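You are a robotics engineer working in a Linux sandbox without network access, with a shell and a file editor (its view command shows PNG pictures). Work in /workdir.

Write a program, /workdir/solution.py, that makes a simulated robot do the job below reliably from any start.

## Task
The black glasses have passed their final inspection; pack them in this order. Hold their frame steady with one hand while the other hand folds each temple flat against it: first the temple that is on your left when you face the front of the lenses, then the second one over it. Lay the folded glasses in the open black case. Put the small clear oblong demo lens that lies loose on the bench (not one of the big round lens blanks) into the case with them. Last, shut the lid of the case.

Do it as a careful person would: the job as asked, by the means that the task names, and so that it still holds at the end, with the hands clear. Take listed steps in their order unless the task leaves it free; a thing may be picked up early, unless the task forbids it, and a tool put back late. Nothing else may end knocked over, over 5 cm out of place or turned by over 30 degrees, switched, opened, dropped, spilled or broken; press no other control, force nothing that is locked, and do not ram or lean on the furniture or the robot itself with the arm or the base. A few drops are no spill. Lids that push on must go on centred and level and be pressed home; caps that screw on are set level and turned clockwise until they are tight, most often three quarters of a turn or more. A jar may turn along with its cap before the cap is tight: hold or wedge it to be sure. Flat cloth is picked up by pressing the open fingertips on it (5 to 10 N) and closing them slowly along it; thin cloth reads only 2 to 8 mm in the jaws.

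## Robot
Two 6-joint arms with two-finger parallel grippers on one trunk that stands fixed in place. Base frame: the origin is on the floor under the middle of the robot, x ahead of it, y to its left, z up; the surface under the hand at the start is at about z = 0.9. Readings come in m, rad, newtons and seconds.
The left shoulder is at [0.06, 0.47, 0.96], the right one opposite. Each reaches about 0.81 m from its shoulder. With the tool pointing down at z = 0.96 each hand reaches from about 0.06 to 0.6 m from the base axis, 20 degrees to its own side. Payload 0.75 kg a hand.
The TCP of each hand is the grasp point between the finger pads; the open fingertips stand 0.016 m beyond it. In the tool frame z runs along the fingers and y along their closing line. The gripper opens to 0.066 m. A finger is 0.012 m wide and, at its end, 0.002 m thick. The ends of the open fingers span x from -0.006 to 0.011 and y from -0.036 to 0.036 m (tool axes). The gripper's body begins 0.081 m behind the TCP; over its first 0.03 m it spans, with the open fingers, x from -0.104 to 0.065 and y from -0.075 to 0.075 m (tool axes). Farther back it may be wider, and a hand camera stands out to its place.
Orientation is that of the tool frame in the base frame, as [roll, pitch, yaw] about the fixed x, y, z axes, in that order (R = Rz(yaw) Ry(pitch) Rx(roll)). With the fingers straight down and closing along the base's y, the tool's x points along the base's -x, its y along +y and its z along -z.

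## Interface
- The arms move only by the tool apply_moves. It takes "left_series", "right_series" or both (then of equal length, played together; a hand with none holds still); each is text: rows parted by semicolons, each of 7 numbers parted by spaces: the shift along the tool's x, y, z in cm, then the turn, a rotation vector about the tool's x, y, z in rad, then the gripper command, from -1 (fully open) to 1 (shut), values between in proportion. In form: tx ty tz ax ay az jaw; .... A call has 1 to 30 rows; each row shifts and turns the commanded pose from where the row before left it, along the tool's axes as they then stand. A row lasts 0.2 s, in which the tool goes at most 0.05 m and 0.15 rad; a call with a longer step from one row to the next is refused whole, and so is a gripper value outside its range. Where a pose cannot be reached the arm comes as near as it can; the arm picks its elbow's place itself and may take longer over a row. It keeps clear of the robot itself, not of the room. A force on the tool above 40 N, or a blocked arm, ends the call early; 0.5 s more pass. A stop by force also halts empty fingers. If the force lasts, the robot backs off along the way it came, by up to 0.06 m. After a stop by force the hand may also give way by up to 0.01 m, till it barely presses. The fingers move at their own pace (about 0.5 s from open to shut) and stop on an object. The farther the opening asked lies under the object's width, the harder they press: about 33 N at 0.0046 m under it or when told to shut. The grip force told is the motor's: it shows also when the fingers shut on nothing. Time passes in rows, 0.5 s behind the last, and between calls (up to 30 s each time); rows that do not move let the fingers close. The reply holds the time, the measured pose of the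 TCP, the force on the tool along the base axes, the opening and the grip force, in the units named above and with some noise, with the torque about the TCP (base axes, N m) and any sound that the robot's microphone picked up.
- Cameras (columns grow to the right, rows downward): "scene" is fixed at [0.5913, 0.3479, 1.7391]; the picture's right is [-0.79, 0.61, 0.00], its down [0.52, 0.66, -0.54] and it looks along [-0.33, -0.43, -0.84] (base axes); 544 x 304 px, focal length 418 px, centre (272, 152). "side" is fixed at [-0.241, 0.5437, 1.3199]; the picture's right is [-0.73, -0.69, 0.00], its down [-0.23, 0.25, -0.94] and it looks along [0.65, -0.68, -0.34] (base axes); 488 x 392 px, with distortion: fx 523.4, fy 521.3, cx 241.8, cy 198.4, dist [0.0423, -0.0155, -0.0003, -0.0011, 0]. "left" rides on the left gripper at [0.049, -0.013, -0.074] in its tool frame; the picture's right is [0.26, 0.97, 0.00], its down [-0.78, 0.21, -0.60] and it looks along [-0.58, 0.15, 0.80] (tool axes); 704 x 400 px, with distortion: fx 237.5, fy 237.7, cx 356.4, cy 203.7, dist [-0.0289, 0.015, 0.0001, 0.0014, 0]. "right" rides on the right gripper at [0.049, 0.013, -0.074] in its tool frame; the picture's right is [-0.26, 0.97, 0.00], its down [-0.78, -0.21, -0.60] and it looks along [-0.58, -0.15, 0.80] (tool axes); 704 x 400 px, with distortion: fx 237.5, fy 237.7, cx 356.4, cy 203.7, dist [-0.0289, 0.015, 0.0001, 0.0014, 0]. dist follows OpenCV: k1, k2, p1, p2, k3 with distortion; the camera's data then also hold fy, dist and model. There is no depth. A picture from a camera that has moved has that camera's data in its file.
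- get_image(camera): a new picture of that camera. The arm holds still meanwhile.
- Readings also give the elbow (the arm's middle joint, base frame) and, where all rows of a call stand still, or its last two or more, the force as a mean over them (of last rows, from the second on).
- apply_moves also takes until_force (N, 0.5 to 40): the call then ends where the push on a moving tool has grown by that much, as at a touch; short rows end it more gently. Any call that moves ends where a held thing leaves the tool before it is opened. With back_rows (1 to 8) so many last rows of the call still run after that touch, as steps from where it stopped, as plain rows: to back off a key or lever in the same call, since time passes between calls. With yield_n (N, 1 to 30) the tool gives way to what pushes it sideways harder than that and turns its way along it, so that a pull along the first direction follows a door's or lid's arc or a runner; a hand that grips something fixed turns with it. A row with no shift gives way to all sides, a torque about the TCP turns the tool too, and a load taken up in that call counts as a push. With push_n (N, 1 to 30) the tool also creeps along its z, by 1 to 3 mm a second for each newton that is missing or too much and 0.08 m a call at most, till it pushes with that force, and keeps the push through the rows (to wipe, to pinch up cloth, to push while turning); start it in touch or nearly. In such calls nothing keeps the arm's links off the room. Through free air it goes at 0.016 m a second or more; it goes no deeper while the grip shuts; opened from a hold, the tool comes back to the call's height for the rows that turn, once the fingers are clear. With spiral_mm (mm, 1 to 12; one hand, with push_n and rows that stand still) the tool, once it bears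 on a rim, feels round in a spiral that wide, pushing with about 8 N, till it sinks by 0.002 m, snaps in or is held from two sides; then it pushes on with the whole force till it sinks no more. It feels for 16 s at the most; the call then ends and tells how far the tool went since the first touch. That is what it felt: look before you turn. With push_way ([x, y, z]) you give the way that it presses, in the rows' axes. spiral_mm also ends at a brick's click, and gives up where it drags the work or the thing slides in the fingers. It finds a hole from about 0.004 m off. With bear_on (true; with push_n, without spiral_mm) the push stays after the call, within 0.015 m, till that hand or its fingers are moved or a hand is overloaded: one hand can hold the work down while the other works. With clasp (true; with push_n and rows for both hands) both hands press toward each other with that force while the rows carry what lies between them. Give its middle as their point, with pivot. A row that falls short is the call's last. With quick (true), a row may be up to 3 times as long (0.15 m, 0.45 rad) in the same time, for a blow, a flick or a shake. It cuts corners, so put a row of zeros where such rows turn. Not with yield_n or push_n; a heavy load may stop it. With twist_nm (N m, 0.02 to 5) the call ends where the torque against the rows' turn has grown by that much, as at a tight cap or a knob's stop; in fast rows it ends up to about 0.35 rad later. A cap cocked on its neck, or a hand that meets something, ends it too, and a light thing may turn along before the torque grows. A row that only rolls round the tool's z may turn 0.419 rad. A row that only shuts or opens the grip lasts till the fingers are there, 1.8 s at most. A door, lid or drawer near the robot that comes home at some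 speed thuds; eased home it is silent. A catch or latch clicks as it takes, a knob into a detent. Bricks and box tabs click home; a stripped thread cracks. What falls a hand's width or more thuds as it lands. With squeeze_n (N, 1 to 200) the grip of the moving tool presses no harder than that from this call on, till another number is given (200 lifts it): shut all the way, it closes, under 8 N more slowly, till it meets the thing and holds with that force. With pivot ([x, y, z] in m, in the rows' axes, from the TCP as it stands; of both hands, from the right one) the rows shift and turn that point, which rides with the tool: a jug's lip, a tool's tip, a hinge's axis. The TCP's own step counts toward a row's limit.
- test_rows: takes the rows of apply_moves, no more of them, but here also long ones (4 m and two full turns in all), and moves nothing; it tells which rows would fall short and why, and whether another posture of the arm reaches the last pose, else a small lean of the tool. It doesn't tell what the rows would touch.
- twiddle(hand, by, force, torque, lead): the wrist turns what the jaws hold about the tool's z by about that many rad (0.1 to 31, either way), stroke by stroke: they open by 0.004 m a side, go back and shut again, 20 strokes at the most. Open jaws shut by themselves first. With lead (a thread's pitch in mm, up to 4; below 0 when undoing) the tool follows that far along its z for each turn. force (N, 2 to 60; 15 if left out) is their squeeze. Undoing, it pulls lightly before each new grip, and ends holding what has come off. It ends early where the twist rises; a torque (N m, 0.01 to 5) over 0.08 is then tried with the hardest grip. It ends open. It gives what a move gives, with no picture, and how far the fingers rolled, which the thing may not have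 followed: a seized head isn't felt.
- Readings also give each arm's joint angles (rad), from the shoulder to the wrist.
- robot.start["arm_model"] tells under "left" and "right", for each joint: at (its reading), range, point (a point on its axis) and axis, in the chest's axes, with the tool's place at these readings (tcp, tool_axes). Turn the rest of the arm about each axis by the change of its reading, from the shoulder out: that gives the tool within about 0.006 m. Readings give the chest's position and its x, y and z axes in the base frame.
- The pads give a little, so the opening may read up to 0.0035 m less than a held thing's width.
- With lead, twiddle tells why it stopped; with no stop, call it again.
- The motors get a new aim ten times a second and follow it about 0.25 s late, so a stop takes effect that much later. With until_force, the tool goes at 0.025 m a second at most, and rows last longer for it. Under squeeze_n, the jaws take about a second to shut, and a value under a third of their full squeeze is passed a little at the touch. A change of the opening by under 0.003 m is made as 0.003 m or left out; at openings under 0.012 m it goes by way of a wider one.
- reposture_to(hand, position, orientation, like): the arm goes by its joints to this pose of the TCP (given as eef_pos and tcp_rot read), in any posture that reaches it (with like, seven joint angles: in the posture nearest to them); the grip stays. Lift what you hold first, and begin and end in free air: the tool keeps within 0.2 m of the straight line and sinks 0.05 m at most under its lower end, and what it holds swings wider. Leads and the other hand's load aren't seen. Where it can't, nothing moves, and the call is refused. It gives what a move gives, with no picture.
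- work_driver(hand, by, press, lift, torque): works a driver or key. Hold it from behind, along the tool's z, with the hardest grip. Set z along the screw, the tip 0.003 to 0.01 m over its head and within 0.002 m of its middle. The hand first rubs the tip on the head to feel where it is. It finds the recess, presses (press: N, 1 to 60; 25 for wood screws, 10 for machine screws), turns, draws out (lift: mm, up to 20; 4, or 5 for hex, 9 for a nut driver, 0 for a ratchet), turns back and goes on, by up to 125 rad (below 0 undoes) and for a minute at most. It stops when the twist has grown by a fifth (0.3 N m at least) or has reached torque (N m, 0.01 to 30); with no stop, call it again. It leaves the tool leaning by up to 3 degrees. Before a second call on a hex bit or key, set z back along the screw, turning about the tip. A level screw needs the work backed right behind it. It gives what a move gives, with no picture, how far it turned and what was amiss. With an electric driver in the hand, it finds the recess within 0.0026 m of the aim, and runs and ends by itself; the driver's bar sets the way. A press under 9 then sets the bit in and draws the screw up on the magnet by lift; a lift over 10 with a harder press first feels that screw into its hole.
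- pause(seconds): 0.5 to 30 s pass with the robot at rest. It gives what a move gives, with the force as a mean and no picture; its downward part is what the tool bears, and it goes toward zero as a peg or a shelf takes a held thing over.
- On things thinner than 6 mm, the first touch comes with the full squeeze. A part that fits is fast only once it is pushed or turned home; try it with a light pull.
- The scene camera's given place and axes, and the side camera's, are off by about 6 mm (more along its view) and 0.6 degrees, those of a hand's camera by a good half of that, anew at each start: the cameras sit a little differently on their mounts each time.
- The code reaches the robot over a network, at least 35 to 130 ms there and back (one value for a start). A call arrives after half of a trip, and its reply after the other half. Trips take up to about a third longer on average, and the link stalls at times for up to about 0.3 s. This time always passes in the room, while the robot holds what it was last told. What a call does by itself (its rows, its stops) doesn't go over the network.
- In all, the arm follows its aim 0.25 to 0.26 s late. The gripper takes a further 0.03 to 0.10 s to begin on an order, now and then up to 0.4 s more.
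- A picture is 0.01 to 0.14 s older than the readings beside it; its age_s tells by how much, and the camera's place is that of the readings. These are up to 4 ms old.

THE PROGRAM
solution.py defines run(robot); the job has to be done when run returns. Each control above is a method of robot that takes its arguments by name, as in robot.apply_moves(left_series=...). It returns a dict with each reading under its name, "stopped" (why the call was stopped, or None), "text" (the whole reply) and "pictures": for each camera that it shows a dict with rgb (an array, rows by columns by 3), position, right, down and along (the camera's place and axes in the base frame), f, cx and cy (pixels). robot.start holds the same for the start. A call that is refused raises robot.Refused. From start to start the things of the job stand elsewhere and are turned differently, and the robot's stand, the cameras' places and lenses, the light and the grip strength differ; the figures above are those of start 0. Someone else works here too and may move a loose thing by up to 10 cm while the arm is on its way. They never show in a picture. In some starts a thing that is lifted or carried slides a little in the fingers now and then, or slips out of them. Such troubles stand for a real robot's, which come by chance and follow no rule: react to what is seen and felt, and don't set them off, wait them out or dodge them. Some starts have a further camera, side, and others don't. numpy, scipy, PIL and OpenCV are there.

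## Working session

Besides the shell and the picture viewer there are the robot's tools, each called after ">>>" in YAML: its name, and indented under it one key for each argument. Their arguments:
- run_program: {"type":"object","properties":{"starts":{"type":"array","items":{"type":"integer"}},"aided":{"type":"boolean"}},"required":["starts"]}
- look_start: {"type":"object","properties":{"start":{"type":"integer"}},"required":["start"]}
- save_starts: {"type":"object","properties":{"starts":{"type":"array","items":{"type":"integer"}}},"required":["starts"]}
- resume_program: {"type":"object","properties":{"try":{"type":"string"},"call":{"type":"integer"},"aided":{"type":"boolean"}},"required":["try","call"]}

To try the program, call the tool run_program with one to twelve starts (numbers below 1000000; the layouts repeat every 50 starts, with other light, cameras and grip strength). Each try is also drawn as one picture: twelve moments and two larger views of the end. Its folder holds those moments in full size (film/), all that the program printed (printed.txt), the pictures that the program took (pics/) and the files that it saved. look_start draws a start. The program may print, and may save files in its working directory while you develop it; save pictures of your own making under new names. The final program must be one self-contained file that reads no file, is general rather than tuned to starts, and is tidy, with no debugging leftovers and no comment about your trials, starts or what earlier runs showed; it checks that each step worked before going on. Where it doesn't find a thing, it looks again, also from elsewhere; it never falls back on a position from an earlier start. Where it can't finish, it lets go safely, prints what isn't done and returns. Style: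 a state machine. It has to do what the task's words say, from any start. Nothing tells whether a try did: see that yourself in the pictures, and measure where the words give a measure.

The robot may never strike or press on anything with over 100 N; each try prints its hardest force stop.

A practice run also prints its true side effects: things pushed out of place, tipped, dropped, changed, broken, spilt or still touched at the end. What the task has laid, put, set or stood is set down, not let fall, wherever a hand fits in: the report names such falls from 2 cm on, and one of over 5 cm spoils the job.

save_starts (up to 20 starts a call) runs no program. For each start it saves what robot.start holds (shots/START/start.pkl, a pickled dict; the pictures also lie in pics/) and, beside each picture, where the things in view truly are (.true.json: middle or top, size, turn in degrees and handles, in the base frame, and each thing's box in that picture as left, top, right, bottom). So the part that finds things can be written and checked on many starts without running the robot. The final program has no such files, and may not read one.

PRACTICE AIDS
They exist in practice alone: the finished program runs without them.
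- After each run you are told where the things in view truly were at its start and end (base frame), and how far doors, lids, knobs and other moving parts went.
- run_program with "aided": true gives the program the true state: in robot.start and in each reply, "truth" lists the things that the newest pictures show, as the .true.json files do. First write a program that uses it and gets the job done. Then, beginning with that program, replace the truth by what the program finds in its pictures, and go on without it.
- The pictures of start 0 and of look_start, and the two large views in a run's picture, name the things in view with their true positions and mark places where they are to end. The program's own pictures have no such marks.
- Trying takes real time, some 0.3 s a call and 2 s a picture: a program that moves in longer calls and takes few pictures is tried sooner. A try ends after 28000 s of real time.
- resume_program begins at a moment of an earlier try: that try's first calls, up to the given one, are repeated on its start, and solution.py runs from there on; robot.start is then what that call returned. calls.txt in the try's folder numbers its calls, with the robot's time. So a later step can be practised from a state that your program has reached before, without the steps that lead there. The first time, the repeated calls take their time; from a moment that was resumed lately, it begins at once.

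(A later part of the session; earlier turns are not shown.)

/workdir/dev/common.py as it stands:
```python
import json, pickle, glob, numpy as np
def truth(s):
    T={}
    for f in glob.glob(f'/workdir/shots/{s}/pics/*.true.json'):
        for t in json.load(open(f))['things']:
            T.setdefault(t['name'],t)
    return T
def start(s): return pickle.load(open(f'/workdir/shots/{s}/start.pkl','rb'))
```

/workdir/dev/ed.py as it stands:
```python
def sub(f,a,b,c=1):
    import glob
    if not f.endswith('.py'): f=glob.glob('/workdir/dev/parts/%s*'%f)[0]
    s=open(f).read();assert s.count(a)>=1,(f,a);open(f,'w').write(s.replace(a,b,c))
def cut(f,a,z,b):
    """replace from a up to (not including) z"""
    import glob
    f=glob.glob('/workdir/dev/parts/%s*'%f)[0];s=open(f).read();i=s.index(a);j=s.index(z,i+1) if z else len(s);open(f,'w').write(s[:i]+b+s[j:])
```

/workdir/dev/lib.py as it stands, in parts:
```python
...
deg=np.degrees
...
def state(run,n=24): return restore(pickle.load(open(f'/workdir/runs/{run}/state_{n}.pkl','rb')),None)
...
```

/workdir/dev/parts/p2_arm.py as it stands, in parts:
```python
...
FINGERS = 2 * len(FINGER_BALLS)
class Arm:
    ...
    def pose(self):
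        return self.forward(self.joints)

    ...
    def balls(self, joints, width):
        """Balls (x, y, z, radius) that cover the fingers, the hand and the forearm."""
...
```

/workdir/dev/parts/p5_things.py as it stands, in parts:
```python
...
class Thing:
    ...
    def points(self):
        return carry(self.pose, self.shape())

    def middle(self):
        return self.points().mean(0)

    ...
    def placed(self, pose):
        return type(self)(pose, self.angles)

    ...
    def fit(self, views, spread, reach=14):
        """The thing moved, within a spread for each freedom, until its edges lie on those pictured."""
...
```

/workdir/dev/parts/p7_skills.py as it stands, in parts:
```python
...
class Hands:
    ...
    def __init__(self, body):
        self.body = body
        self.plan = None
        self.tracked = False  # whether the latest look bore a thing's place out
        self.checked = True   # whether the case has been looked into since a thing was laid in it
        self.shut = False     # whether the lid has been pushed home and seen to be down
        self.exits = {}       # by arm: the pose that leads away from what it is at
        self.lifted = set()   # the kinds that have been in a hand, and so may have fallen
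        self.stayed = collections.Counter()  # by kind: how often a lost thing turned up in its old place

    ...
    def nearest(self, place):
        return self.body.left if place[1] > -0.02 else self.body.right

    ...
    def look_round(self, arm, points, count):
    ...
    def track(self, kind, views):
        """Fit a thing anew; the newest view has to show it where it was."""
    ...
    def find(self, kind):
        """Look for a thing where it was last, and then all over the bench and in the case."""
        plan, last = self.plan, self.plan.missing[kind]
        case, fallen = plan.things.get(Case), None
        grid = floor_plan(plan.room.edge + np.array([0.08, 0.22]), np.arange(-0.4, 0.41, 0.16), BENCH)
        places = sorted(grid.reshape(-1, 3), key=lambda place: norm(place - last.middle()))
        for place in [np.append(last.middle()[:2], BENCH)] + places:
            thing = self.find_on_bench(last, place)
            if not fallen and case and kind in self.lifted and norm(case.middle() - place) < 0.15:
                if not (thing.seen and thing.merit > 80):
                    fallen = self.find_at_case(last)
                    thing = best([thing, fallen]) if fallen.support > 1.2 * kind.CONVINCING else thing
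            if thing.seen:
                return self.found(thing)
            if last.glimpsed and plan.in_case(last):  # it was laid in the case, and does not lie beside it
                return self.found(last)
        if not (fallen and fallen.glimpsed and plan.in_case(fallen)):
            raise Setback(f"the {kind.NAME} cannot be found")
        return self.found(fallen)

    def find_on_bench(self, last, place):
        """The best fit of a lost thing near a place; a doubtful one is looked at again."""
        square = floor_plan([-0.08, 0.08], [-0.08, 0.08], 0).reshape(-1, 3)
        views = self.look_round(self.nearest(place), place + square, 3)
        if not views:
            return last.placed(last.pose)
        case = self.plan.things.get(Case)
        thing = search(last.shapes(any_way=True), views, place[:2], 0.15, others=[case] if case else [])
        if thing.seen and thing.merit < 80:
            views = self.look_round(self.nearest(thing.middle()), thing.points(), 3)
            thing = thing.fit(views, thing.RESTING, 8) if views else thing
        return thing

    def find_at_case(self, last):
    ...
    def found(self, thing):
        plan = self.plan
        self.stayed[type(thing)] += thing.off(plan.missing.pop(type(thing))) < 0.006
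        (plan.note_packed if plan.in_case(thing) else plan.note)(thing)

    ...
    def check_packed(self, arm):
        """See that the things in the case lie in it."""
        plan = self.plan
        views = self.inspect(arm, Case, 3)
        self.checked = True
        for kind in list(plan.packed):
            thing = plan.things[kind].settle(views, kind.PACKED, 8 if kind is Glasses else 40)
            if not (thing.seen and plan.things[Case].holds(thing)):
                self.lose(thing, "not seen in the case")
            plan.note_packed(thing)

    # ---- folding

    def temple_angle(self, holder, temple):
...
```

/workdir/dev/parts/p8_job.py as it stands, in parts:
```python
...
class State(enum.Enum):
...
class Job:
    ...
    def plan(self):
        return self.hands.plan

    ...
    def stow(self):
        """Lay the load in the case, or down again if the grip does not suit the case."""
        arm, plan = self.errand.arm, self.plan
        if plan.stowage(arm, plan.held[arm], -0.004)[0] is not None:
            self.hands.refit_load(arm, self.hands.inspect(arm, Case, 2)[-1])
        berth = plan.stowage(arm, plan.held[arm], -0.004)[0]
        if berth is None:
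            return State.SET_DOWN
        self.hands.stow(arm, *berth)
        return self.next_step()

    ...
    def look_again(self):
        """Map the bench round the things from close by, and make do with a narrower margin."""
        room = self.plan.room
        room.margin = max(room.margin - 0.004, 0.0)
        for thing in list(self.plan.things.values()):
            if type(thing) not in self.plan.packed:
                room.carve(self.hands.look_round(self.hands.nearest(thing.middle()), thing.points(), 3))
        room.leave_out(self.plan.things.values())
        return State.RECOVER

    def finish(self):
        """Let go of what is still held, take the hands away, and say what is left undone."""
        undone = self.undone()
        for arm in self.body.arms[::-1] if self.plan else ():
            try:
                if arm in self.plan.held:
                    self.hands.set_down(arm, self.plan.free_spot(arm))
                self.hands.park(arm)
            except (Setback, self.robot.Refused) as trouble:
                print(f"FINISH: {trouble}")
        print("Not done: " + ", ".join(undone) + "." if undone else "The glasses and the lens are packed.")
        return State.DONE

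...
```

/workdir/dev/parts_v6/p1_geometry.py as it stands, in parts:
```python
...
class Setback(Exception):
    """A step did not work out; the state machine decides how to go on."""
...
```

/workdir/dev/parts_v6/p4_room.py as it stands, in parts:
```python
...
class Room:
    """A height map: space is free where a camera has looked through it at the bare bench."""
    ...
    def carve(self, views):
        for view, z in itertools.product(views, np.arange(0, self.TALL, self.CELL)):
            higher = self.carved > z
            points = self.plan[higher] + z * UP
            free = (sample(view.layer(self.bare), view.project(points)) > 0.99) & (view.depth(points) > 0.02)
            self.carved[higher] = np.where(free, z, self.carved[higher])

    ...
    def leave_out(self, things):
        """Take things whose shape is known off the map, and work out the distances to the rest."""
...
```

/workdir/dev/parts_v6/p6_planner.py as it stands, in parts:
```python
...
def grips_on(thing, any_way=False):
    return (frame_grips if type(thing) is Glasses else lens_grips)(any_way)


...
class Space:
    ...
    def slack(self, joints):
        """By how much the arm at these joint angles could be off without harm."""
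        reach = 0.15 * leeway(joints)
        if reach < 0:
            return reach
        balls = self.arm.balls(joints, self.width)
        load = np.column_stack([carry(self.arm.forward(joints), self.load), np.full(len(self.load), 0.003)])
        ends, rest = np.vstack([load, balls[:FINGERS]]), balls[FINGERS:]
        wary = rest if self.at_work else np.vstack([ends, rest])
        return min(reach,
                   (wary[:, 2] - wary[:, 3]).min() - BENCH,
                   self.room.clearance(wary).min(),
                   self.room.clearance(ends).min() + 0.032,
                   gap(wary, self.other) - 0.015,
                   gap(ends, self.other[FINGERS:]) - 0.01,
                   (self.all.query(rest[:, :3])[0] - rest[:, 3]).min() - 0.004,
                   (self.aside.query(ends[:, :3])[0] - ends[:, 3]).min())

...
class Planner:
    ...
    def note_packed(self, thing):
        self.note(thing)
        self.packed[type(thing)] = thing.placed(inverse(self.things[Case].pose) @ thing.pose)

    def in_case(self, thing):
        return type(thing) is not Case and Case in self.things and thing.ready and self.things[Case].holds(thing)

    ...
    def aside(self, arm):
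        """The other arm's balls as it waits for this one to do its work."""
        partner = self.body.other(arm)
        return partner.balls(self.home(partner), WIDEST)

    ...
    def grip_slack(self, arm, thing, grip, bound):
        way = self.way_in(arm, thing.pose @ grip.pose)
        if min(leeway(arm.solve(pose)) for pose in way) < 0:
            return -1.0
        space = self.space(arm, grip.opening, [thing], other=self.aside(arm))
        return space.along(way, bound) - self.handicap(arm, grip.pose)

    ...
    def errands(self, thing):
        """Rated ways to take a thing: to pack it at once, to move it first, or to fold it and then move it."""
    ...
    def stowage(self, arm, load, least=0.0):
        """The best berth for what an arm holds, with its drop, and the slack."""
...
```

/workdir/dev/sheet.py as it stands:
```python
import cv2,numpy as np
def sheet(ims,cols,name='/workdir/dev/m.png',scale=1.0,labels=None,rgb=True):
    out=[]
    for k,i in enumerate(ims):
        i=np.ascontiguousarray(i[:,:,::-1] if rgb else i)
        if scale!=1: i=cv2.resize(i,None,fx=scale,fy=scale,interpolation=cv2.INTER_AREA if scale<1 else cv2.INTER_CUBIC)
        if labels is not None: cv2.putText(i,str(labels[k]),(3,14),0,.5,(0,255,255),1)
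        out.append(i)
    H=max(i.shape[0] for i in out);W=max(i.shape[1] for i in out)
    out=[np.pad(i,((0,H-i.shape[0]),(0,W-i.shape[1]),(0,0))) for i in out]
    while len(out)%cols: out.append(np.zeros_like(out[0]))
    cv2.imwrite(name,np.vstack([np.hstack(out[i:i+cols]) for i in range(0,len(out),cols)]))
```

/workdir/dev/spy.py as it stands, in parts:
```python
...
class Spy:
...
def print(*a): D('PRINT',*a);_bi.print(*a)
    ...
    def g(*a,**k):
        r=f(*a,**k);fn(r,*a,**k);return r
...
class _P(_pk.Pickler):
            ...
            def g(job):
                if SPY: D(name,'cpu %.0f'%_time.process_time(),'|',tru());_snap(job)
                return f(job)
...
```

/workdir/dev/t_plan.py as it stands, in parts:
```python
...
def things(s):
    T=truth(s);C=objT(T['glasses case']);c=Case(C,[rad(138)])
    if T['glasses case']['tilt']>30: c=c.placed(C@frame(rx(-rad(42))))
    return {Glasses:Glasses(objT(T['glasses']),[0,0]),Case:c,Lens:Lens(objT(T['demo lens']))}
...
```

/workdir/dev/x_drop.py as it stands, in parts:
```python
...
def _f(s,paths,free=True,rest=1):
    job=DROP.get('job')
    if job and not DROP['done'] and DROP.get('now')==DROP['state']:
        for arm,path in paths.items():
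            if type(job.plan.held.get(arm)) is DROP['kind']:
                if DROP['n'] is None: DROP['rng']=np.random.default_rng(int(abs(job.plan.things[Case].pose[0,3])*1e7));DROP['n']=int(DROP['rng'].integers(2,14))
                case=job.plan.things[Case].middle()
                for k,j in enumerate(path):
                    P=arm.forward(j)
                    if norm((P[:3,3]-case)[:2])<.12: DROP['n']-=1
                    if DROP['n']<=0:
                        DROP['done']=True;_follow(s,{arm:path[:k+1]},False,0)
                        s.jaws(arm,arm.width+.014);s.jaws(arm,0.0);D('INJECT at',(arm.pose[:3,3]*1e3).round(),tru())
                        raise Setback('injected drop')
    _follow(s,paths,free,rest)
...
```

```bash
cd /workdir/dev; grep -n "margin" parts/p*; cat > e1.py <<'E'
from ed import *
sub('p7','''            if last.glimpsed and plan.in_case(last):  # it was laid in the case, and does not lie beside it
                return self.found(last)
        if not (fallen and fallen.glimpsed and plan.in_case(fallen)):
            raise Setback(f"the {kind.NAME} cannot be found")
        return self.found(fallen)
''','''            if last.glimpsed and plan.in_case(last):  # it was laid in the case, and does not lie beside it
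                fallen = last
                break
        if not (fallen and fallen.glimpsed and plan.in_case(fallen)):
            raise Setback(f"the {kind.NAME} cannot be found")
        self.found(fallen)
        self.unsure.add(kind)
''')
sub('p7','''            thing = thing.fit(views, thing.RESTING, 8) if views else thing
        return thing
''','''            thing = thing.fit(views, thing.RESTING, 8) if views else thing
        return thing if thing.merit > 25 else unseen
''')
sub('p7','''        views = self.look_round(self.nearest(place), place + square, 3)
        if not views:
            return last.placed(last.pose)
        case = self.plan.things.get(Case)
''','''        views = self.look_round(self.nearest(place), place + square, 3)
        case, unseen = self.plan.things.get(Case), last.placed(last.pose)
        if not views:
            return unseen
''')
sub('p7','''        self.stayed = collections''','''        self.unsure = set()   # the kinds that are taken to lie in the case, but do not show clearly there
        self.stayed = collections''')
sub('p7','''            plan.note_packed(thing)

    # ---- folding''','''            plan.note_packed(thing)
            self.unsure.discard(kind)

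    # ---- folding''')
sub('p7','''        self.stayed[type(thing)] += ''','''        self.unsure.discard(type(thing))
        self.stayed[type(thing)] += ''')
sub('p8','''        if plan.stowage(arm, plan.held[arm], -0.004)[0] is not None:
''','''        if Glasses not in plan.packed and plan.stowage(arm, plan.held[arm], -0.004)[0] is not None:
''')
sub('p8','''        for thing in list(self.plan.things.values()):
            if type(thing) not in self.plan.packed:
                room.carve(self.hands.look_round(self.hands.nearest(thing.middle()), thing.points(), 3))
        room.leave_out(self.plan.things.values())
        return State.RECOVER
''','''        looks = {kind: self.hands.look_round(self.hands.nearest(thing.middle()), thing.points(), 3)
                 for kind, thing in self.plan.things.items() if kind not in self.plan.packed}
        for views in looks.values():
            room.carve(views)
        room.leave_out(self.plan.things.values())
        for kind, views in looks.items():
            if views:
                self.hands.track(kind, views)
        return State.RECOVER
''')
sub('p8','''        print("Not done: " + ", ".join(undone) + "." if undone else "The glasses and the lens are packed.")
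''','''        for kind in self.hands.unsure:
            print(f"Not made sure of: the {kind.NAME} did not show clearly in the case.")
        if undone:
            print("Not done: " + ", ".join(undone) + ".")
        elif not self.hands.unsure:
            print("The glasses and the lens are packed, and the case is shut.")
''')
sub('p6','''(self.aside.query(ends[:, :3])[0] - ends[:, 3]).min())''','''(self.aside.query(ends[:, :3])[0] - ends[:, 3]).min() + (Room.MARGIN - self.room.margin) / 2)''')
E
python3 e1.py; cat parts/p4*
```

```text
parts/p4_room.py:39:        self.margin = 0.012  # how far the hands stay from what is on the map
parts/p4_room.py:75:        """How far each ball is from what stands on the bench, beyond the margin."""
parts/p4_room.py:77:        return ndimage.map_coordinates(self.distance, cells.T, order=1, mode="nearest") - balls[:, 3] - self.margin
parts/p8_job.py:178:        """Map the bench round the things from close by, and make do with a narrower margin."""
parts/p8_job.py:180:        room.margin = max(room.margin - 0.004, 0.0)


# ---------------------------------------------------------------- the bench and what stands on it

BENCH = 0.9


def yellowness(view):
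    rgb = cv2.GaussianBlur(view.rgb.astype(np.float32), (0, 0), 1.5) + 4
    return np.log(rgb[..., 0] / rgb[..., 2])


def floor_plan(xs, ys, z):
    """A grid of points at one height."""
    return np.stack(np.meshgrid(xs, ys, [z], indexing="ij"), -1)[:, :, 0]


def ground_gap(points, things):
    """How far each point is from the nearest of some things, seen from above."""
    outlines = np.vstack([np.full((1, 3), 9.0)] + [thing.points() for thing in things])
    return cKDTree(outlines[:, :2]).query(points[..., :2])[0]


class Room:
    """A height map: space is free where a camera has looked through it at the bare bench."""

    CELL, TALL = 0.01, 0.32
    XS, YS = np.arange(0.05, 0.85, CELL), np.arange(-0.7, 0.7, CELL)

    def __init__(self, views):
        self.plan = floor_plan(self.XS, self.YS, BENCH)
        work = self.plan[(np.abs(self.plan[..., 0] - 0.38) < 0.12) & (np.abs(self.plan[..., 1]) < 0.4)]
        self.shade = {}
        for arm in {view.arm for view in views}:
            seen = np.hstack([[sample(view.layer(cue), view.project(work)) for cue in (yellowness, green)]
                              for view in views if view.arm is arm])
            seen = seen[:, seen[1] > 0.6 * np.nanpercentile(seen[1], 80)]
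            self.shade[arm] = np.percentile(seen[0], 60), np.median(seen[1])
        self.margin = 0.012  # how far the hands stay from what is on the map
        self.carved = np.full(self.plan.shape[:2], self.TALL)
        self.carve(views)
        self.edge = self.XS[np.argmax((self.carved[:, np.abs(self.YS) < 0.25] == 0).mean(1) > 0.5)]
        self.leave_out([])

    def carve(self, views):
        for view, z in itertools.product(views, np.arange(0, self.TALL, self.CELL)):
            higher = self.carved > z
            points = self.plan[higher] + z * UP
            free = (sample(view.layer(self.bare), view.project(points)) > 0.99) & (view.depth(points) > 0.02)
            self.carved[higher] = np.where(free, z, self.carved[higher])

    def bare(self, view):
        """1 where the picture shows the bench itself."""
        yellow, light = self.shade[view.arm]
        like = (np.abs(yellowness(view) - yellow - 0.01) < 0.075) & (green(view) > 0.4 * light)
        return cv2.erode(like.astype(np.uint8), np.ones((5, 5), np.uint8))

    def bare_share(self, view, points):
        """The share of these points at which a view shows the bench instead."""
        shown = sample(view.layer(self.bare), view.project(points[view.sees(points)]))
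        return shown.sum() / (len(shown) + 1)

    def leave_out(self, things):
        """Take things whose shape is known off the map, and work out the distances to the rest."""
        for thing in things:
            off = ground_gap(self.plan, [thing])
            under = ndimage.binary_fill_holes(off < 0.01)
            self.carved[under | (off < 0.025) & (self.carved < 0.13)] = 0
        self.height = ndimage.grey_closing(ndimage.grey_opening(self.carved, 2), 3)
        self.height[self.XS < self.edge + 0.05] = 0
        solid = self.height[..., None] > np.arange(0.015, 0.45, self.CELL)
        self.distance = ndimage.distance_transform_edt(~solid, self.CELL)

    def clearance(self, balls):
        """How far each ball is from what stands on the bench, beyond the margin."""
        cells = (balls[:, :3] - [self.XS[0], self.YS[0], BENCH + 0.015]) / self.CELL
        return ndimage.map_coordinates(self.distance, cells.T, order=1, mode="nearest") - balls[:, 3] - self.margin

    def bears(self, points):
        """Whether there is empty bench under all these points."""
        i, j = np.round((points[:, :2] - [self.XS[0], self.YS[0]]) / self.CELL).astype(int).T
        return points[:, 0].min() > self.edge + 0.025 and self.height[i, j].max() < 0.015
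```

```bash
cd /workdir/dev; cat > e1.py <<'E'
from ed import *
sub('p4','''        self.margin = 0.012  # how far the hands stay from what is on the map
''','''        self.margin = self.MARGIN
''')
sub('p4','''    CELL, TALL = 0.01, 0.32
''','''    CELL, TALL = 0.01, 0.32
    MARGIN = 0.012  # how far the hands stay from what is on the map, as long as that leaves them a way
''')
E
python3 e1.py; cat > t_z.py <<'E'
from lib import *
import time
j=state('036_start114',205);p=j.plan
for m in (.012,.008,.004,0):
    p.room.margin=m;t=time.time()
    print(m,[round(s*1e3,1) for e,s in p.errands(p.things[Lens])],'%.1fs'%(time.time()-t))
    print('   best grip slack',sorted([(round(p.grip_slack(a,p.things[Lens],g,-.02)*1e3,1),a.side,round(deg(np.arccos(-g.pose[2,2]))),g.opening) for a in j.body.arms for g in grips_on(p.things[Lens],True)])[::-1][:5])
E
python3 t_z.py
```

```text
0.012 [-1000.0, -1000.0, -2.0, -2.0] 0.7s
   best grip slack [(np.float64(-5.8), 'left', 30, 0.066), (np.float64(-9.8), 'left', 10, 0.052), (np.float64(-10.4), 'left', 20, 0.066), (np.float64(-10.7), 'left', 0, 0.052), (np.float64(-10.8), 'left', 10, 0.066)]
0.008 [-1000.0, -1000.0, -2.0, -2.0] 0.7s
   best grip slack [(np.float64(-3.8), 'left', 30, 0.066), (np.float64(-7.8), 'left', 10, 0.052), (np.float64(-8.4), 'left', 20, 0.066), (np.float64(-8.7), 'left', 0, 0.052), (np.float64(-8.8), 'left', 10, 0.066)]
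0.004 [-1000.0, -1000.0, -2.0, -2.0] 0.7s
   best grip slack [(np.float64(-1.8), 'left', 30, 0.066), (np.float64(-5.8), 'left', 10, 0.052), (np.float64(-6.4), 'left', 20, 0.066), (np.float64(-6.7), 'left', 0, 0.052), (np.float64(-6.8), 'left', 10, 0.066)]
0 [np.float64(0.2), -1000.0, -2.0, -2.0] 1.6s
   best grip slack [(np.float64(0.2), 'left', 30, 0.066), (np.float64(-3.8), 'left', 10, 0.052), (np.float64(-4.4), 'left', 20, 0.066), (np.float64(-4.7), 'left', 0, 0.052), (np.float64(-4.8), 'left', 10, 0.066)]
```

```bash
cd /workdir/dev; cat > e1.py <<'E'
from ed import *
sub('p6','''        ends, rest = np.vstack([load, balls[:FINGERS]]), balls[FINGERS:]
''','''        ends, rest = np.vstack([load, balls[:FINGERS]]), balls[FINGERS:]
        conceded = 0.75 * (Room.MARGIN - self.room.margin)
''')
sub('p6',' + (Room.MARGIN - self.room.margin) / 2)',' + conceded)')
E
python3 e1.py; cat parts/p* > /tmp/all.py; wc -l /tmp/all.py; awk 'length>120{print FILENAME":"FNR": "length}' parts/p*; python3 - <<'E'
import ast,collections,re
s=open('/tmp/all.py').read();t=ast.parse(s)
names=collections.Counter(re.findall(r'[A-Za-z_]\w*',s))
defs=set()
for n in ast.walk(t):
    if isinstance(n,(ast.FunctionDef,ast.ClassDef)): defs.add(n.name)
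    if isinstance(n,ast.Name) and isinstance(n.ctx,ast.Store): defs.add(n.id)
    if isinstance(n,ast.Attribute) and isinstance(n.ctx,ast.Store): defs.add(n.attr)
    if isinstance(n,ast.arg): defs.add(n.arg)
    if isinstance(n,ast.alias): defs.add(n.asname or n.name)
print([d for d in defs if names[d]<2])
E
sed -n 1,40p parts/p1*
```

```text
2126 /tmp/all.py
['check_case', 'stow_lens', 'fold_second', 'raise_lid', 'take_lens', 'recover', 'stow_glasses', 'finish', 'right_case', 'take_glasses', 'look_again', 'fold_first', 'shut_lid']
"""Fold a pair of glasses, pack them and a demo lens into their case, and shut the lid.

The arms first survey the bench and calibrate themselves from those pictures. Each thing is
found by fitting its shape to the hand cameras' pictures, and is fitted again from close by
before and after it is handled. The job itself is the state machine at the end of the file.
"""
import collections
import contextlib
import copy
import enum
import itertools

import cv2
import numpy as np
from numpy import radians as rad
from numpy.linalg import norm
from scipy import ndimage
from scipy.interpolate import CubicSpline
from scipy.spatial import cKDTree
from scipy.spatial.transform import Rotation


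class Setback(Exception):
    """A step did not work out; the state machine decides how to go on."""


class Blocked(Setback):
    """There is no room for a step, as far as is known."""


# ---------------------------------------------------------------- geometry

UP = np.array([0.0, 0.0, 1.0])
DOWN = np.diag([-1.0, 1.0, -1.0])  # tool axes with the fingers straight down
MIRROR = np.diag([1.0, -1, 1, 1])  # from the robot's left side to its right


def rx(a):
    c, s = np.cos(a), np.sin(a)
    return np.array([[1, 0, 0], [0, c, -s], [0, s, c]])
```

```bash
cd /workdir/dev; sed -i 's/integers(2,14)/integers(1,7)/' x_drop.py; cat parts/p* spy.py x_drop.py > ../solution.py; python3 -m py_compile ../solution.py
```

```text
(no output)
```

>>> run_program:
  starts: [116,118,119,121,122,123,124,125]
  aided: true

```text
start 116: the program ran to its end; ended at 401 s after 235 calls; force stops 0; side effects: none; picture: runs/037_start116/film.png
truly, at the start (base frame, m): glasses middle [0.374, -0.041, 0.918], turned -109.0 degrees; left temple middle [0.464, 0.001, 0.907], turned to 0.0 degrees (shut 0.0, open 89.0); right temple middle [0.418, -0.131, 0.907], turned to 0.0 degrees (shut 0.0, open 89.0); black glasses case top [0.507, 0.262, 0.903], turned -62.0 degrees; demo lens middle [0.451, -0.222, 0.902], turned 30.0 degrees; glasses case middle [0.508, 0.263, 0.915], turned -62.0 degrees; black case lid middle [0.575, 0.299, 0.946], turned to 138.0 degrees (shut 0.0, open 138.0); order card middle [0.591, -0.517, 1.148], turned -89.0 degrees; lens cloth middle [0.412, -0.625, 0.901], its own corners [[0.4, -0.551, 0.903], [0.348, -0.665, 0.902], [0.423, -0.697, 0.903], [0.473, -0.584, 0.9]], 97% lying open; used lens block middle [0.484,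 -0.655, 0.904], turned -90.0 degrees; spray button middle [0.62, 0.064, 0.982], slid to -0.0 (shut 0.0, open 0.005); lens spray middle [0.62, 0.064, 0.938], turned -90.0 degrees
truly, at the end (base frame, m): glasses middle [0.501, 0.257, 0.921], turned -63.0 degrees; left temple middle [0.51, 0.264, 0.91], turned to 89.0 degrees (shut 0.0, open 89.0); right temple middle [0.516, 0.262, 0.91], turned to 85.2 degrees (shut 0.0, open 89.0); black glasses case top [0.511, 0.26, 0.903], turned -62.0 degrees; demo lens middle [0.526, 0.269, 0.909], turned -61.0 degrees; glasses case middle [0.512, 0.261, 0.915], turned -62.0 degrees; black case lid middle [0.512, 0.261, 0.944], turned to 0.2 degrees (shut 0.0, open 138.0); lens cloth middle [0.412, -0.625, 0.901], its own corners [[0.4, -0.551, 0.903], [0.348, -0.665, 0.902], [0.423, -0.697, 0.903], [0.473, -0.584, 0.9]], 97% lying open; order card middle [0.591, -0.517, 1.148], turned -89.0 degrees; paper towel middle [0.517, 0.591, 0.902], its own corners [[0.433, 0.703, 0.904], [0.424, 0.485, 0.901], [0.6, 0.477, 0.9], [0.61, 0.696, 0.9]], 100% lying open
truly, parts that move: left temple turns from 0 (shut) to 89 (open) degrees: 0 at the start, 0 to 89 on the way, 89 at the end; right temple turns from 0 (shut) to 89 (open) degrees: 0 at the start, 0 to 85.2 on the way, 85.2 at the end; black case lid turns from 0 (shut) to 138 (open) degrees: 138 at the start, 0.2 to 138 on the way, 0.2 at the end; spray button slides from 0 (shut) to 5 (open) mm: -0 at the start, -0 to -0 on the way, -0 at the end; pliers handle turns from 0 (shut) to 30 (open) degrees: 0 at the start, 0 to 0 on the way, 0 at the end; edger window slides from 0 (shut) to 200 (open) mm: -0 at the start, -0 to -0 on the way, -0 at the end; edger start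 button slides from 0 (shut) to 2 (open) mm: -0 at the start, -0 to -0 on the way, -0 at the end
TAKE_LENS: lost track of the demo lens: seen elsewhere
STOW_LENS: injected drop
RECOVER: lost track of the demo lens: slipped out of the fingers
The glasses and the lens are packed, and the case is shut.

start 118: the program ran to its end; ended at 395 s after 251 calls; force stops 0; side effects: none; picture: runs/037_start118/film.png
truly, at the start (base frame, m): glasses middle [0.358, -0.014, 0.918], turned -87.0 degrees; left temple middle [0.425, 0.06, 0.907], turned to 0.0 degrees (shut 0.0, open 89.0); right temple middle [0.433, -0.08, 0.907], turned to 0.0 degrees (shut 0.0, open 89.0); black glasses case top [0.493, 0.163, 0.903], turned 49.0 degrees; demo lens middle [0.483, -0.188, 0.902], turned -157.0 degrees; glasses case middle [0.492, 0.164, 0.915], turned 49.0 degrees; black case lid middle [0.435, 0.214, 0.946], turned to 138.0 degrees (shut 0.0, open 138.0); spray button middle [0.67, 0.114, 0.982], slid to -0.0 (shut 0.0, open 0.005); lens spray middle [0.67, 0.114, 0.938], turned -90.0 degrees
truly, at the end (base frame, m): glasses middle [0.498, 0.161, 0.921], turned 49.0 degrees; left temple middle [0.489, 0.167, 0.91], turned to 89.0 degrees (shut 0.0, open 89.0); right temple middle [0.488, 0.173, 0.91], turned to 85.1 degrees (shut 0.0, open 89.0); black glasses case top [0.49, 0.164, 0.903], turned 49.0 degrees; demo lens middle [0.474, 0.173, 0.909], turned -131.0 degrees; glasses case middle [0.489, 0.165, 0.915], turned 49.0 degrees; black case lid middle [0.489, 0.165, 0.944], turned to 0.2 degrees (shut 0.0, open 138.0); lens cloth middle [0.462, -0.575, 0.901], its own corners [[0.45, -0.501, 0.903], [0.398, -0.615, 0.902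], [0.473, -0.647, 0.903], [0.523, -0.534, 0.9]], 97% lying open; order card middle [0.641, -0.467, 1.148], turned -89.0 degrees; used lens block middle [0.534, -0.605, 0.904], turned -90.0 degrees
truly, parts that move: left temple turns from 0 (shut) to 89 (open) degrees: 0 at the start, 0 to 89 on the way, 89 at the end; right temple turns from 0 (shut) to 89 (open) degrees: 0 at the start, 0 to 85.2 on the way, 85.1 at the end; black case lid turns from 0 (shut) to 138 (open) degrees: 138 at the start, 0.2 to 138 on the way, 0.2 at the end; spray button slides from 0 (shut) to 5 (open) mm: -0 at the start, -0 to -0 on the way, -0 at the end; pliers handle turns from 0 (shut) to 30 (open) degrees: 0 at the start, 0 to 0 on the way, 0 at the end
STOW_LENS: injected drop
RECOVER: lost track of the demo lens: slipped out of the fingers
The glasses and the lens are packed, and the case is shut.

start 119: the program ran to its end; ended at 383 s after 224 calls; force stops 0; side effects: none; picture: runs/037_start119/film.png
truly, at the start (base frame, m): glasses middle [0.296, -0.111, 0.918], turned -79.0 degrees; left temple middle [0.353, -0.029, 0.907], turned to 0.0 degrees (shut 0.0, open 89.0); right temple middle [0.379, -0.167, 0.907], turned to 0.0 degrees (shut 0.0, open 89.0); black glasses case top [0.45, 0.189, 0.903], turned -26.0 degrees; demo lens middle [0.373, -0.2, 0.902], turned -30.0 degrees; glasses case middle [0.451, 0.19, 0.915], turned -26.0 degrees; black case lid middle [0.484, 0.258, 0.946], turned to 138.0 degrees (shut 0.0, open 138.0); spray button middle [0.57, 0.014, 0.982], slid to -0.0 (shut 0.0, open 0.005); lens envelope middle [0.548, -0.078, 0.9], turned -92.0 degrees; lens envelope middle [0.547, -0.17, 0.9], turned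 -91.0 degrees; lens spray middle [0.57, 0.014, 0.938], turned -90.0 degrees; lid middle [0.656, -0.05, 1.037], turned -82.0 degrees; rinse bottle middle [0.656, -0.05, 0.97], turned -82.0 degrees; precision screwdriver middle [0.609, -0.028, 0.904], turned -29.0 degrees
truly, at the end (base frame, m): glasses middle [0.447, 0.176, 0.921], turned -26.0 degrees; left temple middle [0.449, 0.186, 0.91], turned to 89.0 degrees (shut 0.0, open 89.0); right temple middle [0.455, 0.188, 0.91], turned to 85.1 degrees (shut 0.0, open 89.0); black glasses case top [0.448, 0.182, 0.903], turned -26.0 degrees; demo lens middle [0.458, 0.198, 0.911], turned -26.0 degrees; glasses case middle [0.448, 0.183, 0.915], turned -26.0 degrees; black case lid middle [0.448, 0.182, 0.944], turned to 0.2 degrees (shut 0.0, open 138.0); paper towel middle [0.467, 0.541, 0.902], its own corners [[0.383, 0.653, 0.904], [0.374, 0.435, 0.901], [0.55, 0.427, 0.9], [0.56, 0.646, 0.9]], 100% lying open; order card middle [0.541, -0.567, 1.148], turned -89.0 degrees; lens cloth middle [0.362, -0.675, 0.901], its own corners [[0.35, -0.601, 0.903], [0.298, -0.715, 0.902], [0.373, -0.747, 0.903], [0.423, -0.634, 0.9]], 97% lying open; lens envelope middle [0.547, -0.17, 0.9], turned -91.0 degrees; edger window middle [0.621, 0.547, 1.207], slid to -0.0 (shut 0.0, open 0.2); backing strip middle [0.634, -0.296, 0.9], turned -94.0 degrees; pliers handle middle [0.639, -0.295, 0.905], turned to 0.0 degrees (shut 0.0, open 30.0)
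truly, parts that move: left temple turns from 0 (shut) to 89 (open) degrees: 0 at the start, 0 to 89 on the way, 89 at the end; right temple turns from 0 (shut) to 89 (open) degrees: 0 at the start, 0 to 85.2 on the way, 85.1 at the end; black case lid turns from 0 (shut) to 138 (open) degrees: 138 at the start, 0.2 to 138 on the way, 0.2 at the end; spray button slides from 0 (shut) to 5 (open) mm: -0 at the start, -0 to -0 on the way, -0 at the end; pliers handle turns from 0 (shut) to 30 (open) degrees: 0 at the start, 0 to 0 on the way, 0 at the end; edger window slides from 0 (shut) to 200 (open) mm: -0 at the start, -0 to -0 on the way, -0 at the end; edger start button slides from 0 (shut) to 2 (open) mm: -0 at the start, -0 to -0 on the way, -0 at the end
STOW_LENS: injected drop
RECOVER: lost track of the demo lens: slipped out of the fingers
The glasses and the lens are packed, and the case is shut.

start 121: the program ran to its end; ended at 368 s after 207 calls; force stops 0; side effects: none; picture: runs/037_start121/film.png
truly, at the start (base frame, m): glasses middle [0.398, 0.06, 0.918], turned -104.0 degrees; left temple middle [0.484, 0.111, 0.907], turned to 0.0 degrees (shut 0.0, open 89.0); right temple middle [0.451, -0.025, 0.907], turned to 0.0 degrees (shut 0.0, open 89.0); black glasses case top [0.45, 0.264, 0.903], turned -19.0 degrees; demo lens middle [0.476, -0.222, 0.902], turned -162.0 degrees; glasses case middle [0.45, 0.266, 0.915], turned -19.0 degrees; black case lid middle [0.475, 0.337, 0.946], turned to 138.0 degrees (shut 0.0, open 138.0); lens cloth middle [0.412, -0.525, 0.901], its own corners [[0.4, -0.451, 0.903], [0.348, -0.565, 0.902], [0.423, -0.597, 0.903], [0.473, -0.484, 0.9]], 97% lying open; order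 card middle [0.591, -0.417, 1.148], turned -89.0 degrees; used lens block middle [0.484, -0.555, 0.904], turned -90.0 degrees; spray button middle [0.62, 0.164, 0.982], slid to -0.0 (shut 0.0, open 0.005); lens spray middle [0.62, 0.164, 0.938], turned -90.0 degrees; lens envelope middle [0.598, 0.072, 0.9], turned -92.0 degrees; lid middle [0.706, 0.1, 1.037], turned -82.0 degrees; lens envelope middle [0.597, -0.02, 0.9], turned -91.0 degrees; precision screwdriver middle [0.659, 0.122, 0.904], turned -29.0 degrees
truly, at the end (base frame, m): glasses middle [0.455, 0.269, 0.921], turned 163.0 degrees; left temple middle [0.454, 0.258, 0.91], turned to 89.0 degrees (shut 0.0, open 89.0); right temple middle [0.449, 0.256, 0.91], turned to 85.2 degrees (shut 0.0, open 89.0); black glasses case top [0.45, 0.26, 0.903], turned -19.0 degrees; demo lens middle [0.445, 0.248, 0.912], turned 157.0 degrees; glasses case middle [0.451, 0.261, 0.915], turned -19.0 degrees; black case lid middle [0.451, 0.261, 0.944], turned to 0.2 degrees (shut 0.0, open 138.0); lens cloth middle [0.412, -0.525, 0.901], its own corners [[0.4, -0.451, 0.903], [0.348, -0.565, 0.902], [0.423, -0.597, 0.903], [0.473, -0.484, 0.9]], 97% lying open; order card middle [0.591, -0.417, 1.148], turned -89.0 degrees; used lens block middle [0.484, -0.555, 0.904], turned -90.0 degrees; spray button middle [0.62, 0.164, 0.982], slid to -0.0 (shut 0.0, open 0.005)
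truly, parts that move: left temple turns from 0 (shut) to 89 (open) degrees: 0 at the start, 0 to 89 on the way, 89 at the end; right temple turns from 0 (shut) to 89 (open) degrees: 0 at the start, 0 to 85.2 on the way, 85.2 at the end; black case lid turns from 0 (shut) to 138 (open) degrees: 138 at the start, 0.2 to 138 on the way, 0.2 at the end; spray button slides from 0 (shut) to 5 (open) mm: -0 at the start, -0 to -0 on the way, -0 at the end; pliers handle turns from 0 (shut) to 30 (open) degrees: 0 at the start, 0 to 0 on the way, 0 at the end; edger window slides from 0 (shut) to 200 (open) mm: -0 at the start, -0 to -0 on the way, -0 at the end
TAKE_LENS: the grip has missed: the fingers stopped 0 mm apart
TAKE_LENS: lost track of the demo lens: not made out from close by
STOW_LENS: injected drop
RECOVER: lost track of the demo lens: slipped out of the fingers
The glasses and the lens are packed, and the case is shut.

start 122: the program ran to its end; ended at 336 s after 203 calls; force stops 0; side effects: none; picture: runs/037_start122/film.png
truly, at the start (base frame, m): glasses middle [0.305, -0.062, 0.918], turned -101.0 degrees; left temple middle [0.389, -0.008, 0.907], turned to 0.0 degrees (shut 0.0, open 89.0); right temple middle [0.361, -0.145, 0.907], turned to 0.0 degrees (shut 0.0, open 89.0); black glasses case top [0.411, 0.161, 0.903], turned -164.0 degrees; demo lens middle [0.364, -0.3, 0.902], turned 118.0 degrees; glasses case middle [0.411, 0.159, 0.915], turned -164.0 degrees; black case lid middle [0.432, 0.087, 0.946], turned to 138.0 degrees (shut 0.0, open 138.0); spray button middle [0.57, 0.014, 0.982], slid to -0.0 (shut 0.0, open 0.005); lens envelope middle [0.548, -0.078, 0.9], turned -92.0 degrees; lens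 envelope middle [0.547, -0.17, 0.9], turned -91.0 degrees; lens spray middle [0.57, 0.014, 0.938], turned -90.0 degrees; lid middle [0.656, -0.05, 1.037], turned -82.0 degrees; rinse bottle middle [0.656, -0.05, 0.97], turned -82.0 degrees; precision screwdriver middle [0.609, -0.028, 0.904], turned -29.0 degrees
truly, at the end (base frame, m): glasses middle [0.415, 0.182, 0.921], turned -166.0 degrees; left temple middle [0.419, 0.172, 0.91], turned to 89.0 degrees (shut 0.0, open 89.0); right temple middle [0.416, 0.166, 0.91], turned to 85.1 degrees (shut 0.0, open 89.0); black glasses case top [0.416, 0.171, 0.903], turned -164.0 degrees; demo lens middle [0.421, 0.154, 0.91], turned -163.0 degrees; glasses case middle [0.416, 0.17, 0.915], turned -164.0 degrees; black case lid middle [0.416, 0.17, 0.944], turned to 0.2 degrees (shut 0.0, open 138.0); paper towel middle [0.467, 0.541, 0.902], its own corners [[0.383, 0.653, 0.904], [0.374, 0.435, 0.901], [0.55, 0.427, 0.9], [0.56, 0.646, 0.9]], 100% lying open; order card middle [0.541, -0.567, 1.148], turned -89.0 degrees; lens cloth middle [0.362, -0.675, 0.901], its own corners [[0.35, -0.601, 0.903], [0.298, -0.715, 0.902], [0.373, -0.747, 0.903], [0.423, -0.634, 0.9]], 97% lying open; lens envelope middle [0.547, -0.17, 0.9], turned -91.0 degrees; used lens block middle [0.434, -0.705, 0.904], turned -90.0 degrees; edger window middle [0.621, 0.547, 1.207], slid to -0.0 (shut 0.0, open 0.2); backing strip middle [0.634, -0.296, 0.9], turned -94.0 degrees; pliers handle middle [0.639, -0.295, 0.905], turned to 0.0 degrees (shut 0.0, open 30.0)
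truly, parts that move: left temple turns from 0 (shut) to 89 (open) degrees: 0 at the start, 0 to 89 on the way, 89 at the end; right temple turns from 0 (shut) to 89 (open) degrees: 0 at the start, 0 to 85.2 on the way, 85.1 at the end; black case lid turns from 0 (shut) to 138 (open) degrees: 138 at the start, 0.2 to 138 on the way, 0.2 at the end; spray button slides from 0 (shut) to 5 (open) mm: -0 at the start, -0 to -0 on the way, -0 at the end; pliers handle turns from 0 (shut) to 30 (open) degrees: 0 at the start, 0 to 0 on the way, 0 at the end; edger window slides from 0 (shut) to 200 (open) mm: -0 at the start, -0 to -0 on the way, -0 at the end
STOW_LENS: injected drop
RECOVER: lost track of the demo lens: slipped out of the fingers
The glasses and the lens are packed, and the case is shut.

start 123: the program ran to its end; ended at 378 s after 216 calls; force stops 0; side effects: none; picture: runs/037_start123/film.png
truly, at the start (base frame, m): glasses middle [0.32, -0.09, 0.918], turned -61.0 degrees; left temple middle [0.347, 0.006, 0.907], turned to 0.0 degrees (shut 0.0, open 89.0); right temple middle [0.416, -0.116, 0.907], turned to 0.0 degrees (shut 0.0, open 89.0); black glasses case top [0.418, 0.188, 0.903], turned -138.0 degrees; demo lens middle [0.384, -0.231, 0.902], turned 85.0 degrees; glasses case middle [0.419, 0.187, 0.915], turned -138.0 degrees; black case lid middle [0.47, 0.13, 0.946], turned to 138.0 degrees (shut 0.0, open 138.0); spray button middle [0.57, 0.114, 0.982], slid to -0.0 (shut 0.0, open 0.005); lens spray middle [0.57, 0.114, 0.938], turned -90.0 degrees; lens envelope middle [0.547, -0.07, 0.9], turned -92.0 degrees; lens envelope middle [0.548, 0.022, 0.9], turned -92.0 degrees; lid middle [0.656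, 0.05, 1.037], turned -82.0 degrees; precision screwdriver middle [0.609, 0.072, 0.904], turned -29.0 degrees; rinse bottle middle [0.656, 0.05, 0.97], turned -82.0 degrees; used lens block middle [0.656, 0.106, 0.904], turned -90.0 degrees; order card middle [0.541, -0.467, 1.148], turned -89.0 degrees
truly, at the end (base frame, m): glasses middle [0.407, 0.205, 0.921], turned -138.0 degrees; left temple middle [0.416, 0.199, 0.91], turned to 89.0 degrees (shut 0.0, open 89.0); right temple middle [0.416, 0.193, 0.91], turned to 85.2 degrees (shut 0.0, open 89.0); black glasses case top [0.415, 0.195, 0.903], turned -138.0 degrees; demo lens middle [0.402, 0.162, 0.908], turned -142.0 degrees; glasses case middle [0.415, 0.194, 0.915], turned -138.0 degrees; black case lid middle [0.415, 0.195, 0.944], turned to 0.2 degrees (shut 0.0, open 138.0); lens cloth middle [0.362, -0.575, 0.901], its own corners [[0.35, -0.501, 0.903], [0.298, -0.615, 0.902], [0.373, -0.647, 0.903], [0.422, -0.534, 0.9]], 97% lying open; order card middle [0.541, -0.467, 1.148], turned -89.0 degrees; used lens block middle [0.434, -0.605, 0.904], turned -90.0 degrees; spray button middle [0.57, 0.114, 0.982], slid to -0.0 (shut 0.0, open 0.005); lens spray middle [0.57, 0.114, 0.938], turned -90.0 degrees
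truly, parts that move: left temple turns from 0 (shut) to 89 (open) degrees: 0 at the start, 0 to 89 on the way, 89 at the end; right temple turns from 0 (shut) to 89 (open) degrees: 0 at the start, 0 to 85.2 on the way, 85.2 at the end; black case lid turns from 0 (shut) to 138 (open) degrees: 138 at the start, 0.2 to 138 on the way, 0.2 at the end; spray button slides from 0 (shut) to 5 (open) mm: -0 at the start, -0 to -0 on the way, -0 at the end; pliers handle turns from 0 (shut) to 30 (open) degrees: 0 at the start, 0 to 0 on the way, 0 at the end; edger window slides from 0 (shut) to 200 (open) mm: -0 at the start, -0 to -0 on the way, -0 at the end
TAKE_GLASSES: a move was cut short: stopped in row 4 (right hand): the held thing left the tool; the commanded pose is now the measured one
RECOVER: lost track of the glasses: slipped out of the fingers
STOW_LENS: injected drop
RECOVER: lost track of the demo lens: slipped out of the fingers
The glasses and the lens are packed, and the case is shut.

start 124: the program ran to its end; ended at 368 s after 210 calls; force stops 0; side effects: none; picture: runs/037_start124/film.png
truly, at the start (base frame, m): glasses middle [0.373, -0.046, 0.918], turned -64.0 degrees; left temple middle [0.406, 0.048, 0.907], turned to 0.0 degrees (shut 0.0, open 89.0); right temple middle [0.468, -0.077, 0.907], turned to 0.0 degrees (shut 0.0, open 89.0); black glasses case top [0.374, 0.155, 0.903], turned -26.0 degrees; demo lens middle [0.439, -0.201, 0.902], turned 81.0 degrees; glasses case middle [0.375, 0.156, 0.915], turned -26.0 degrees; black case lid middle [0.408, 0.224, 0.946], turned to 138.0 degrees (shut 0.0, open 138.0); spray button middle [0.62, 0.114, 0.982], slid to -0.0 (shut 0.0, open 0.005);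 lens envelope middle [0.597, -0.07, 0.9], turned -92.0 degrees; lens spray middle [0.62, 0.114, 0.938], turned -90.0 degrees; lens envelope middle [0.598, 0.022, 0.9], turned -92.0 degrees
truly, at the end (base frame, m): glasses middle [0.368, 0.14, 0.921], turned -25.0 degrees; left temple middle [0.371, 0.151, 0.91], turned to 89.0 degrees (shut 0.0, open 89.0); right temple middle [0.377, 0.153, 0.91], turned to 85.2 degrees (shut 0.0, open 89.0); black glasses case top [0.373, 0.15, 0.903], turned -27.0 degrees; demo lens middle [0.379, 0.166, 0.908], turned -26.0 degrees; glasses case middle [0.373, 0.151, 0.915], turned -27.0 degrees; black case lid middle [0.373, 0.151, 0.944], turned to 0.2 degrees (shut 0.0, open 138.0); lens cloth middle [0.412, -0.575, 0.901], its own corners [[0.4, -0.501, 0.903], [0.348, -0.615, 0.902], [0.423, -0.647, 0.903], [0.472, -0.534, 0.9]], 97% lying open; order card middle [0.591, -0.467, 1.148], turned -89.0 degrees; paper towel middle [0.517, 0.64, 0.902], its own corners [[0.433, 0.753, 0.904], [0.424, 0.535, 0.901], [0.601, 0.527, 0.9], [0.61, 0.746, 0.9]], 100% lying open
truly, parts that move: left temple turns from 0 (shut) to 89 (open) degrees: 0 at the start, 0 to 89 on the way, 89 at the end; right temple turns from 0 (shut) to 89 (open) degrees: 0 at the start, 0 to 85.2 on the way, 85.2 at the end; black case lid turns from 0 (shut) to 138 (open) degrees: 138 at the start, 0.2 to 138 on the way, 0.2 at the end; spray button slides from 0 (shut) to 5 (open) mm: -0 at the start, -0 to -0 on the way, -0 at the end; pliers handle turns from 0 (shut) to 30 (open) degrees: 0 at the start, 0 to 0 on the way, 0 at the end
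STOW_LENS: injected drop
RECOVER: lost track of the demo lens: slipped out of the fingers
TAKE_LENS: the grip has missed: the fingers stopped 30 mm apart
The glasses and the lens are packed, and the case is shut.

start 125: the program ran to its end; ended at 376 s after 233 calls; force stops 0; side effects: none; picture: runs/037_start125/film.png
truly, at the start (base frame, m): glasses middle [0.317, -0.029, 0.918], turned -123.0 degrees; left temple middle [0.415, -0.01, 0.907], turned to 0.0 degrees (shut 0.0, open 89.0); right temple middle [0.338, -0.127, 0.907], turned to 0.0 degrees (shut 0.0, open 89.0); black glasses case top [0.442, 0.23, 0.903], turned 153.0 degrees; demo lens middle [0.363, -0.247, 0.902], turned 89.0 degrees; glasses case middle [0.441, 0.228, 0.915], turned 153.0 degrees; black case lid middle [0.407, 0.161, 0.946], turned to 138.0 degrees (shut 0.0, open 138.0); spray button middle [0.57, 0.064, 0.982], slid to -0.0 (shut 0.0, open 0.005); lens spray middle [0.57, 0.064, 0.938], turned -90.0 degrees; lens envelope middle [0.547, -0.12, 0.9], turned -92.0 degrees; lens envelope middle [0.548, -0.028, 0.9], turned -92.0 degrees; lid middle [0.656, 0.0, 1.037], turned -82.0 degrees; precision screwdriver middle [0.609, 0.022, 0.904], turned -29.0 degrees; rinse bottle middle [0.656, 0.0, 0.97], turned -82.0 degrees
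truly, at the end (base frame, m): glasses middle [0.449, 0.246, 0.921], turned 151.0 degrees; left temple middle [0.446, 0.236, 0.91], turned to 89.0 degrees (shut 0.0, open 89.0); right temple middle [0.44, 0.235, 0.91], turned to 85.2 degrees (shut 0.0, open 89.0); black glasses case top [0.443, 0.234, 0.903], turned 153.0 degrees; demo lens middle [0.435, 0.218, 0.907], turned 153.0 degrees; glasses case middle [0.442, 0.233, 0.915], turned 153.0 degrees; black case lid middle [0.442, 0.233, 0.944], turned to 0.2 degrees (shut 0.0, open 138.0); lens cloth middle [0.362, -0.625, 0.901], its own corners [[0.35, -0.551, 0.903], [0.298, -0.665, 0.902], [0.373, -0.697, 0.903], [0.422, -0.584, 0.9]], 97% lying open; order card middle [0.541, -0.517, 1.148], turned -89.0 degrees; paper towel middle [0.467, 0.59, 0.902], its own corners [[0.383, 0.703, 0.904], [0.374, 0.485, 0.901], [0.551, 0.477, 0.9], [0.56, 0.696, 0.9]], 100% lying open; used lens block middle [0.434, -0.655, 0.904], turned -90.0 degrees; lens envelope middle [0.547, -0.12, 0.9], turned -92.0 degrees
truly, parts that move: left temple turns from 0 (shut) to 89 (open) degrees: 0 at the start, 0 to 89 on the way, 89 at the end; right temple turns from 0 (shut) to 89 (open) degrees: 0 at the start, 0 to 85.2 on the way, 85.2 at the end; black case lid turns from 0 (shut) to 138 (open) degrees: 138 at the start, 0.2 to 138 on the way, 0.2 at the end; spray button slides from 0 (shut) to 5 (open) mm: -0 at the start, -0 to -0 on the way, -0 at the end; pliers handle turns from 0 (shut) to 30 (open) degrees: 0 at the start, 0 to 0 on the way, 0 at the end; edger window slides from 0 (shut) to 200 (open) mm: -0 at the start, -0 to -0 on the way, -0 at the end
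STOW_LENS: injected drop
RECOVER: lost track of the demo lens: slipped out of the fingers
The glasses and the lens are packed, and the case is shut.
```

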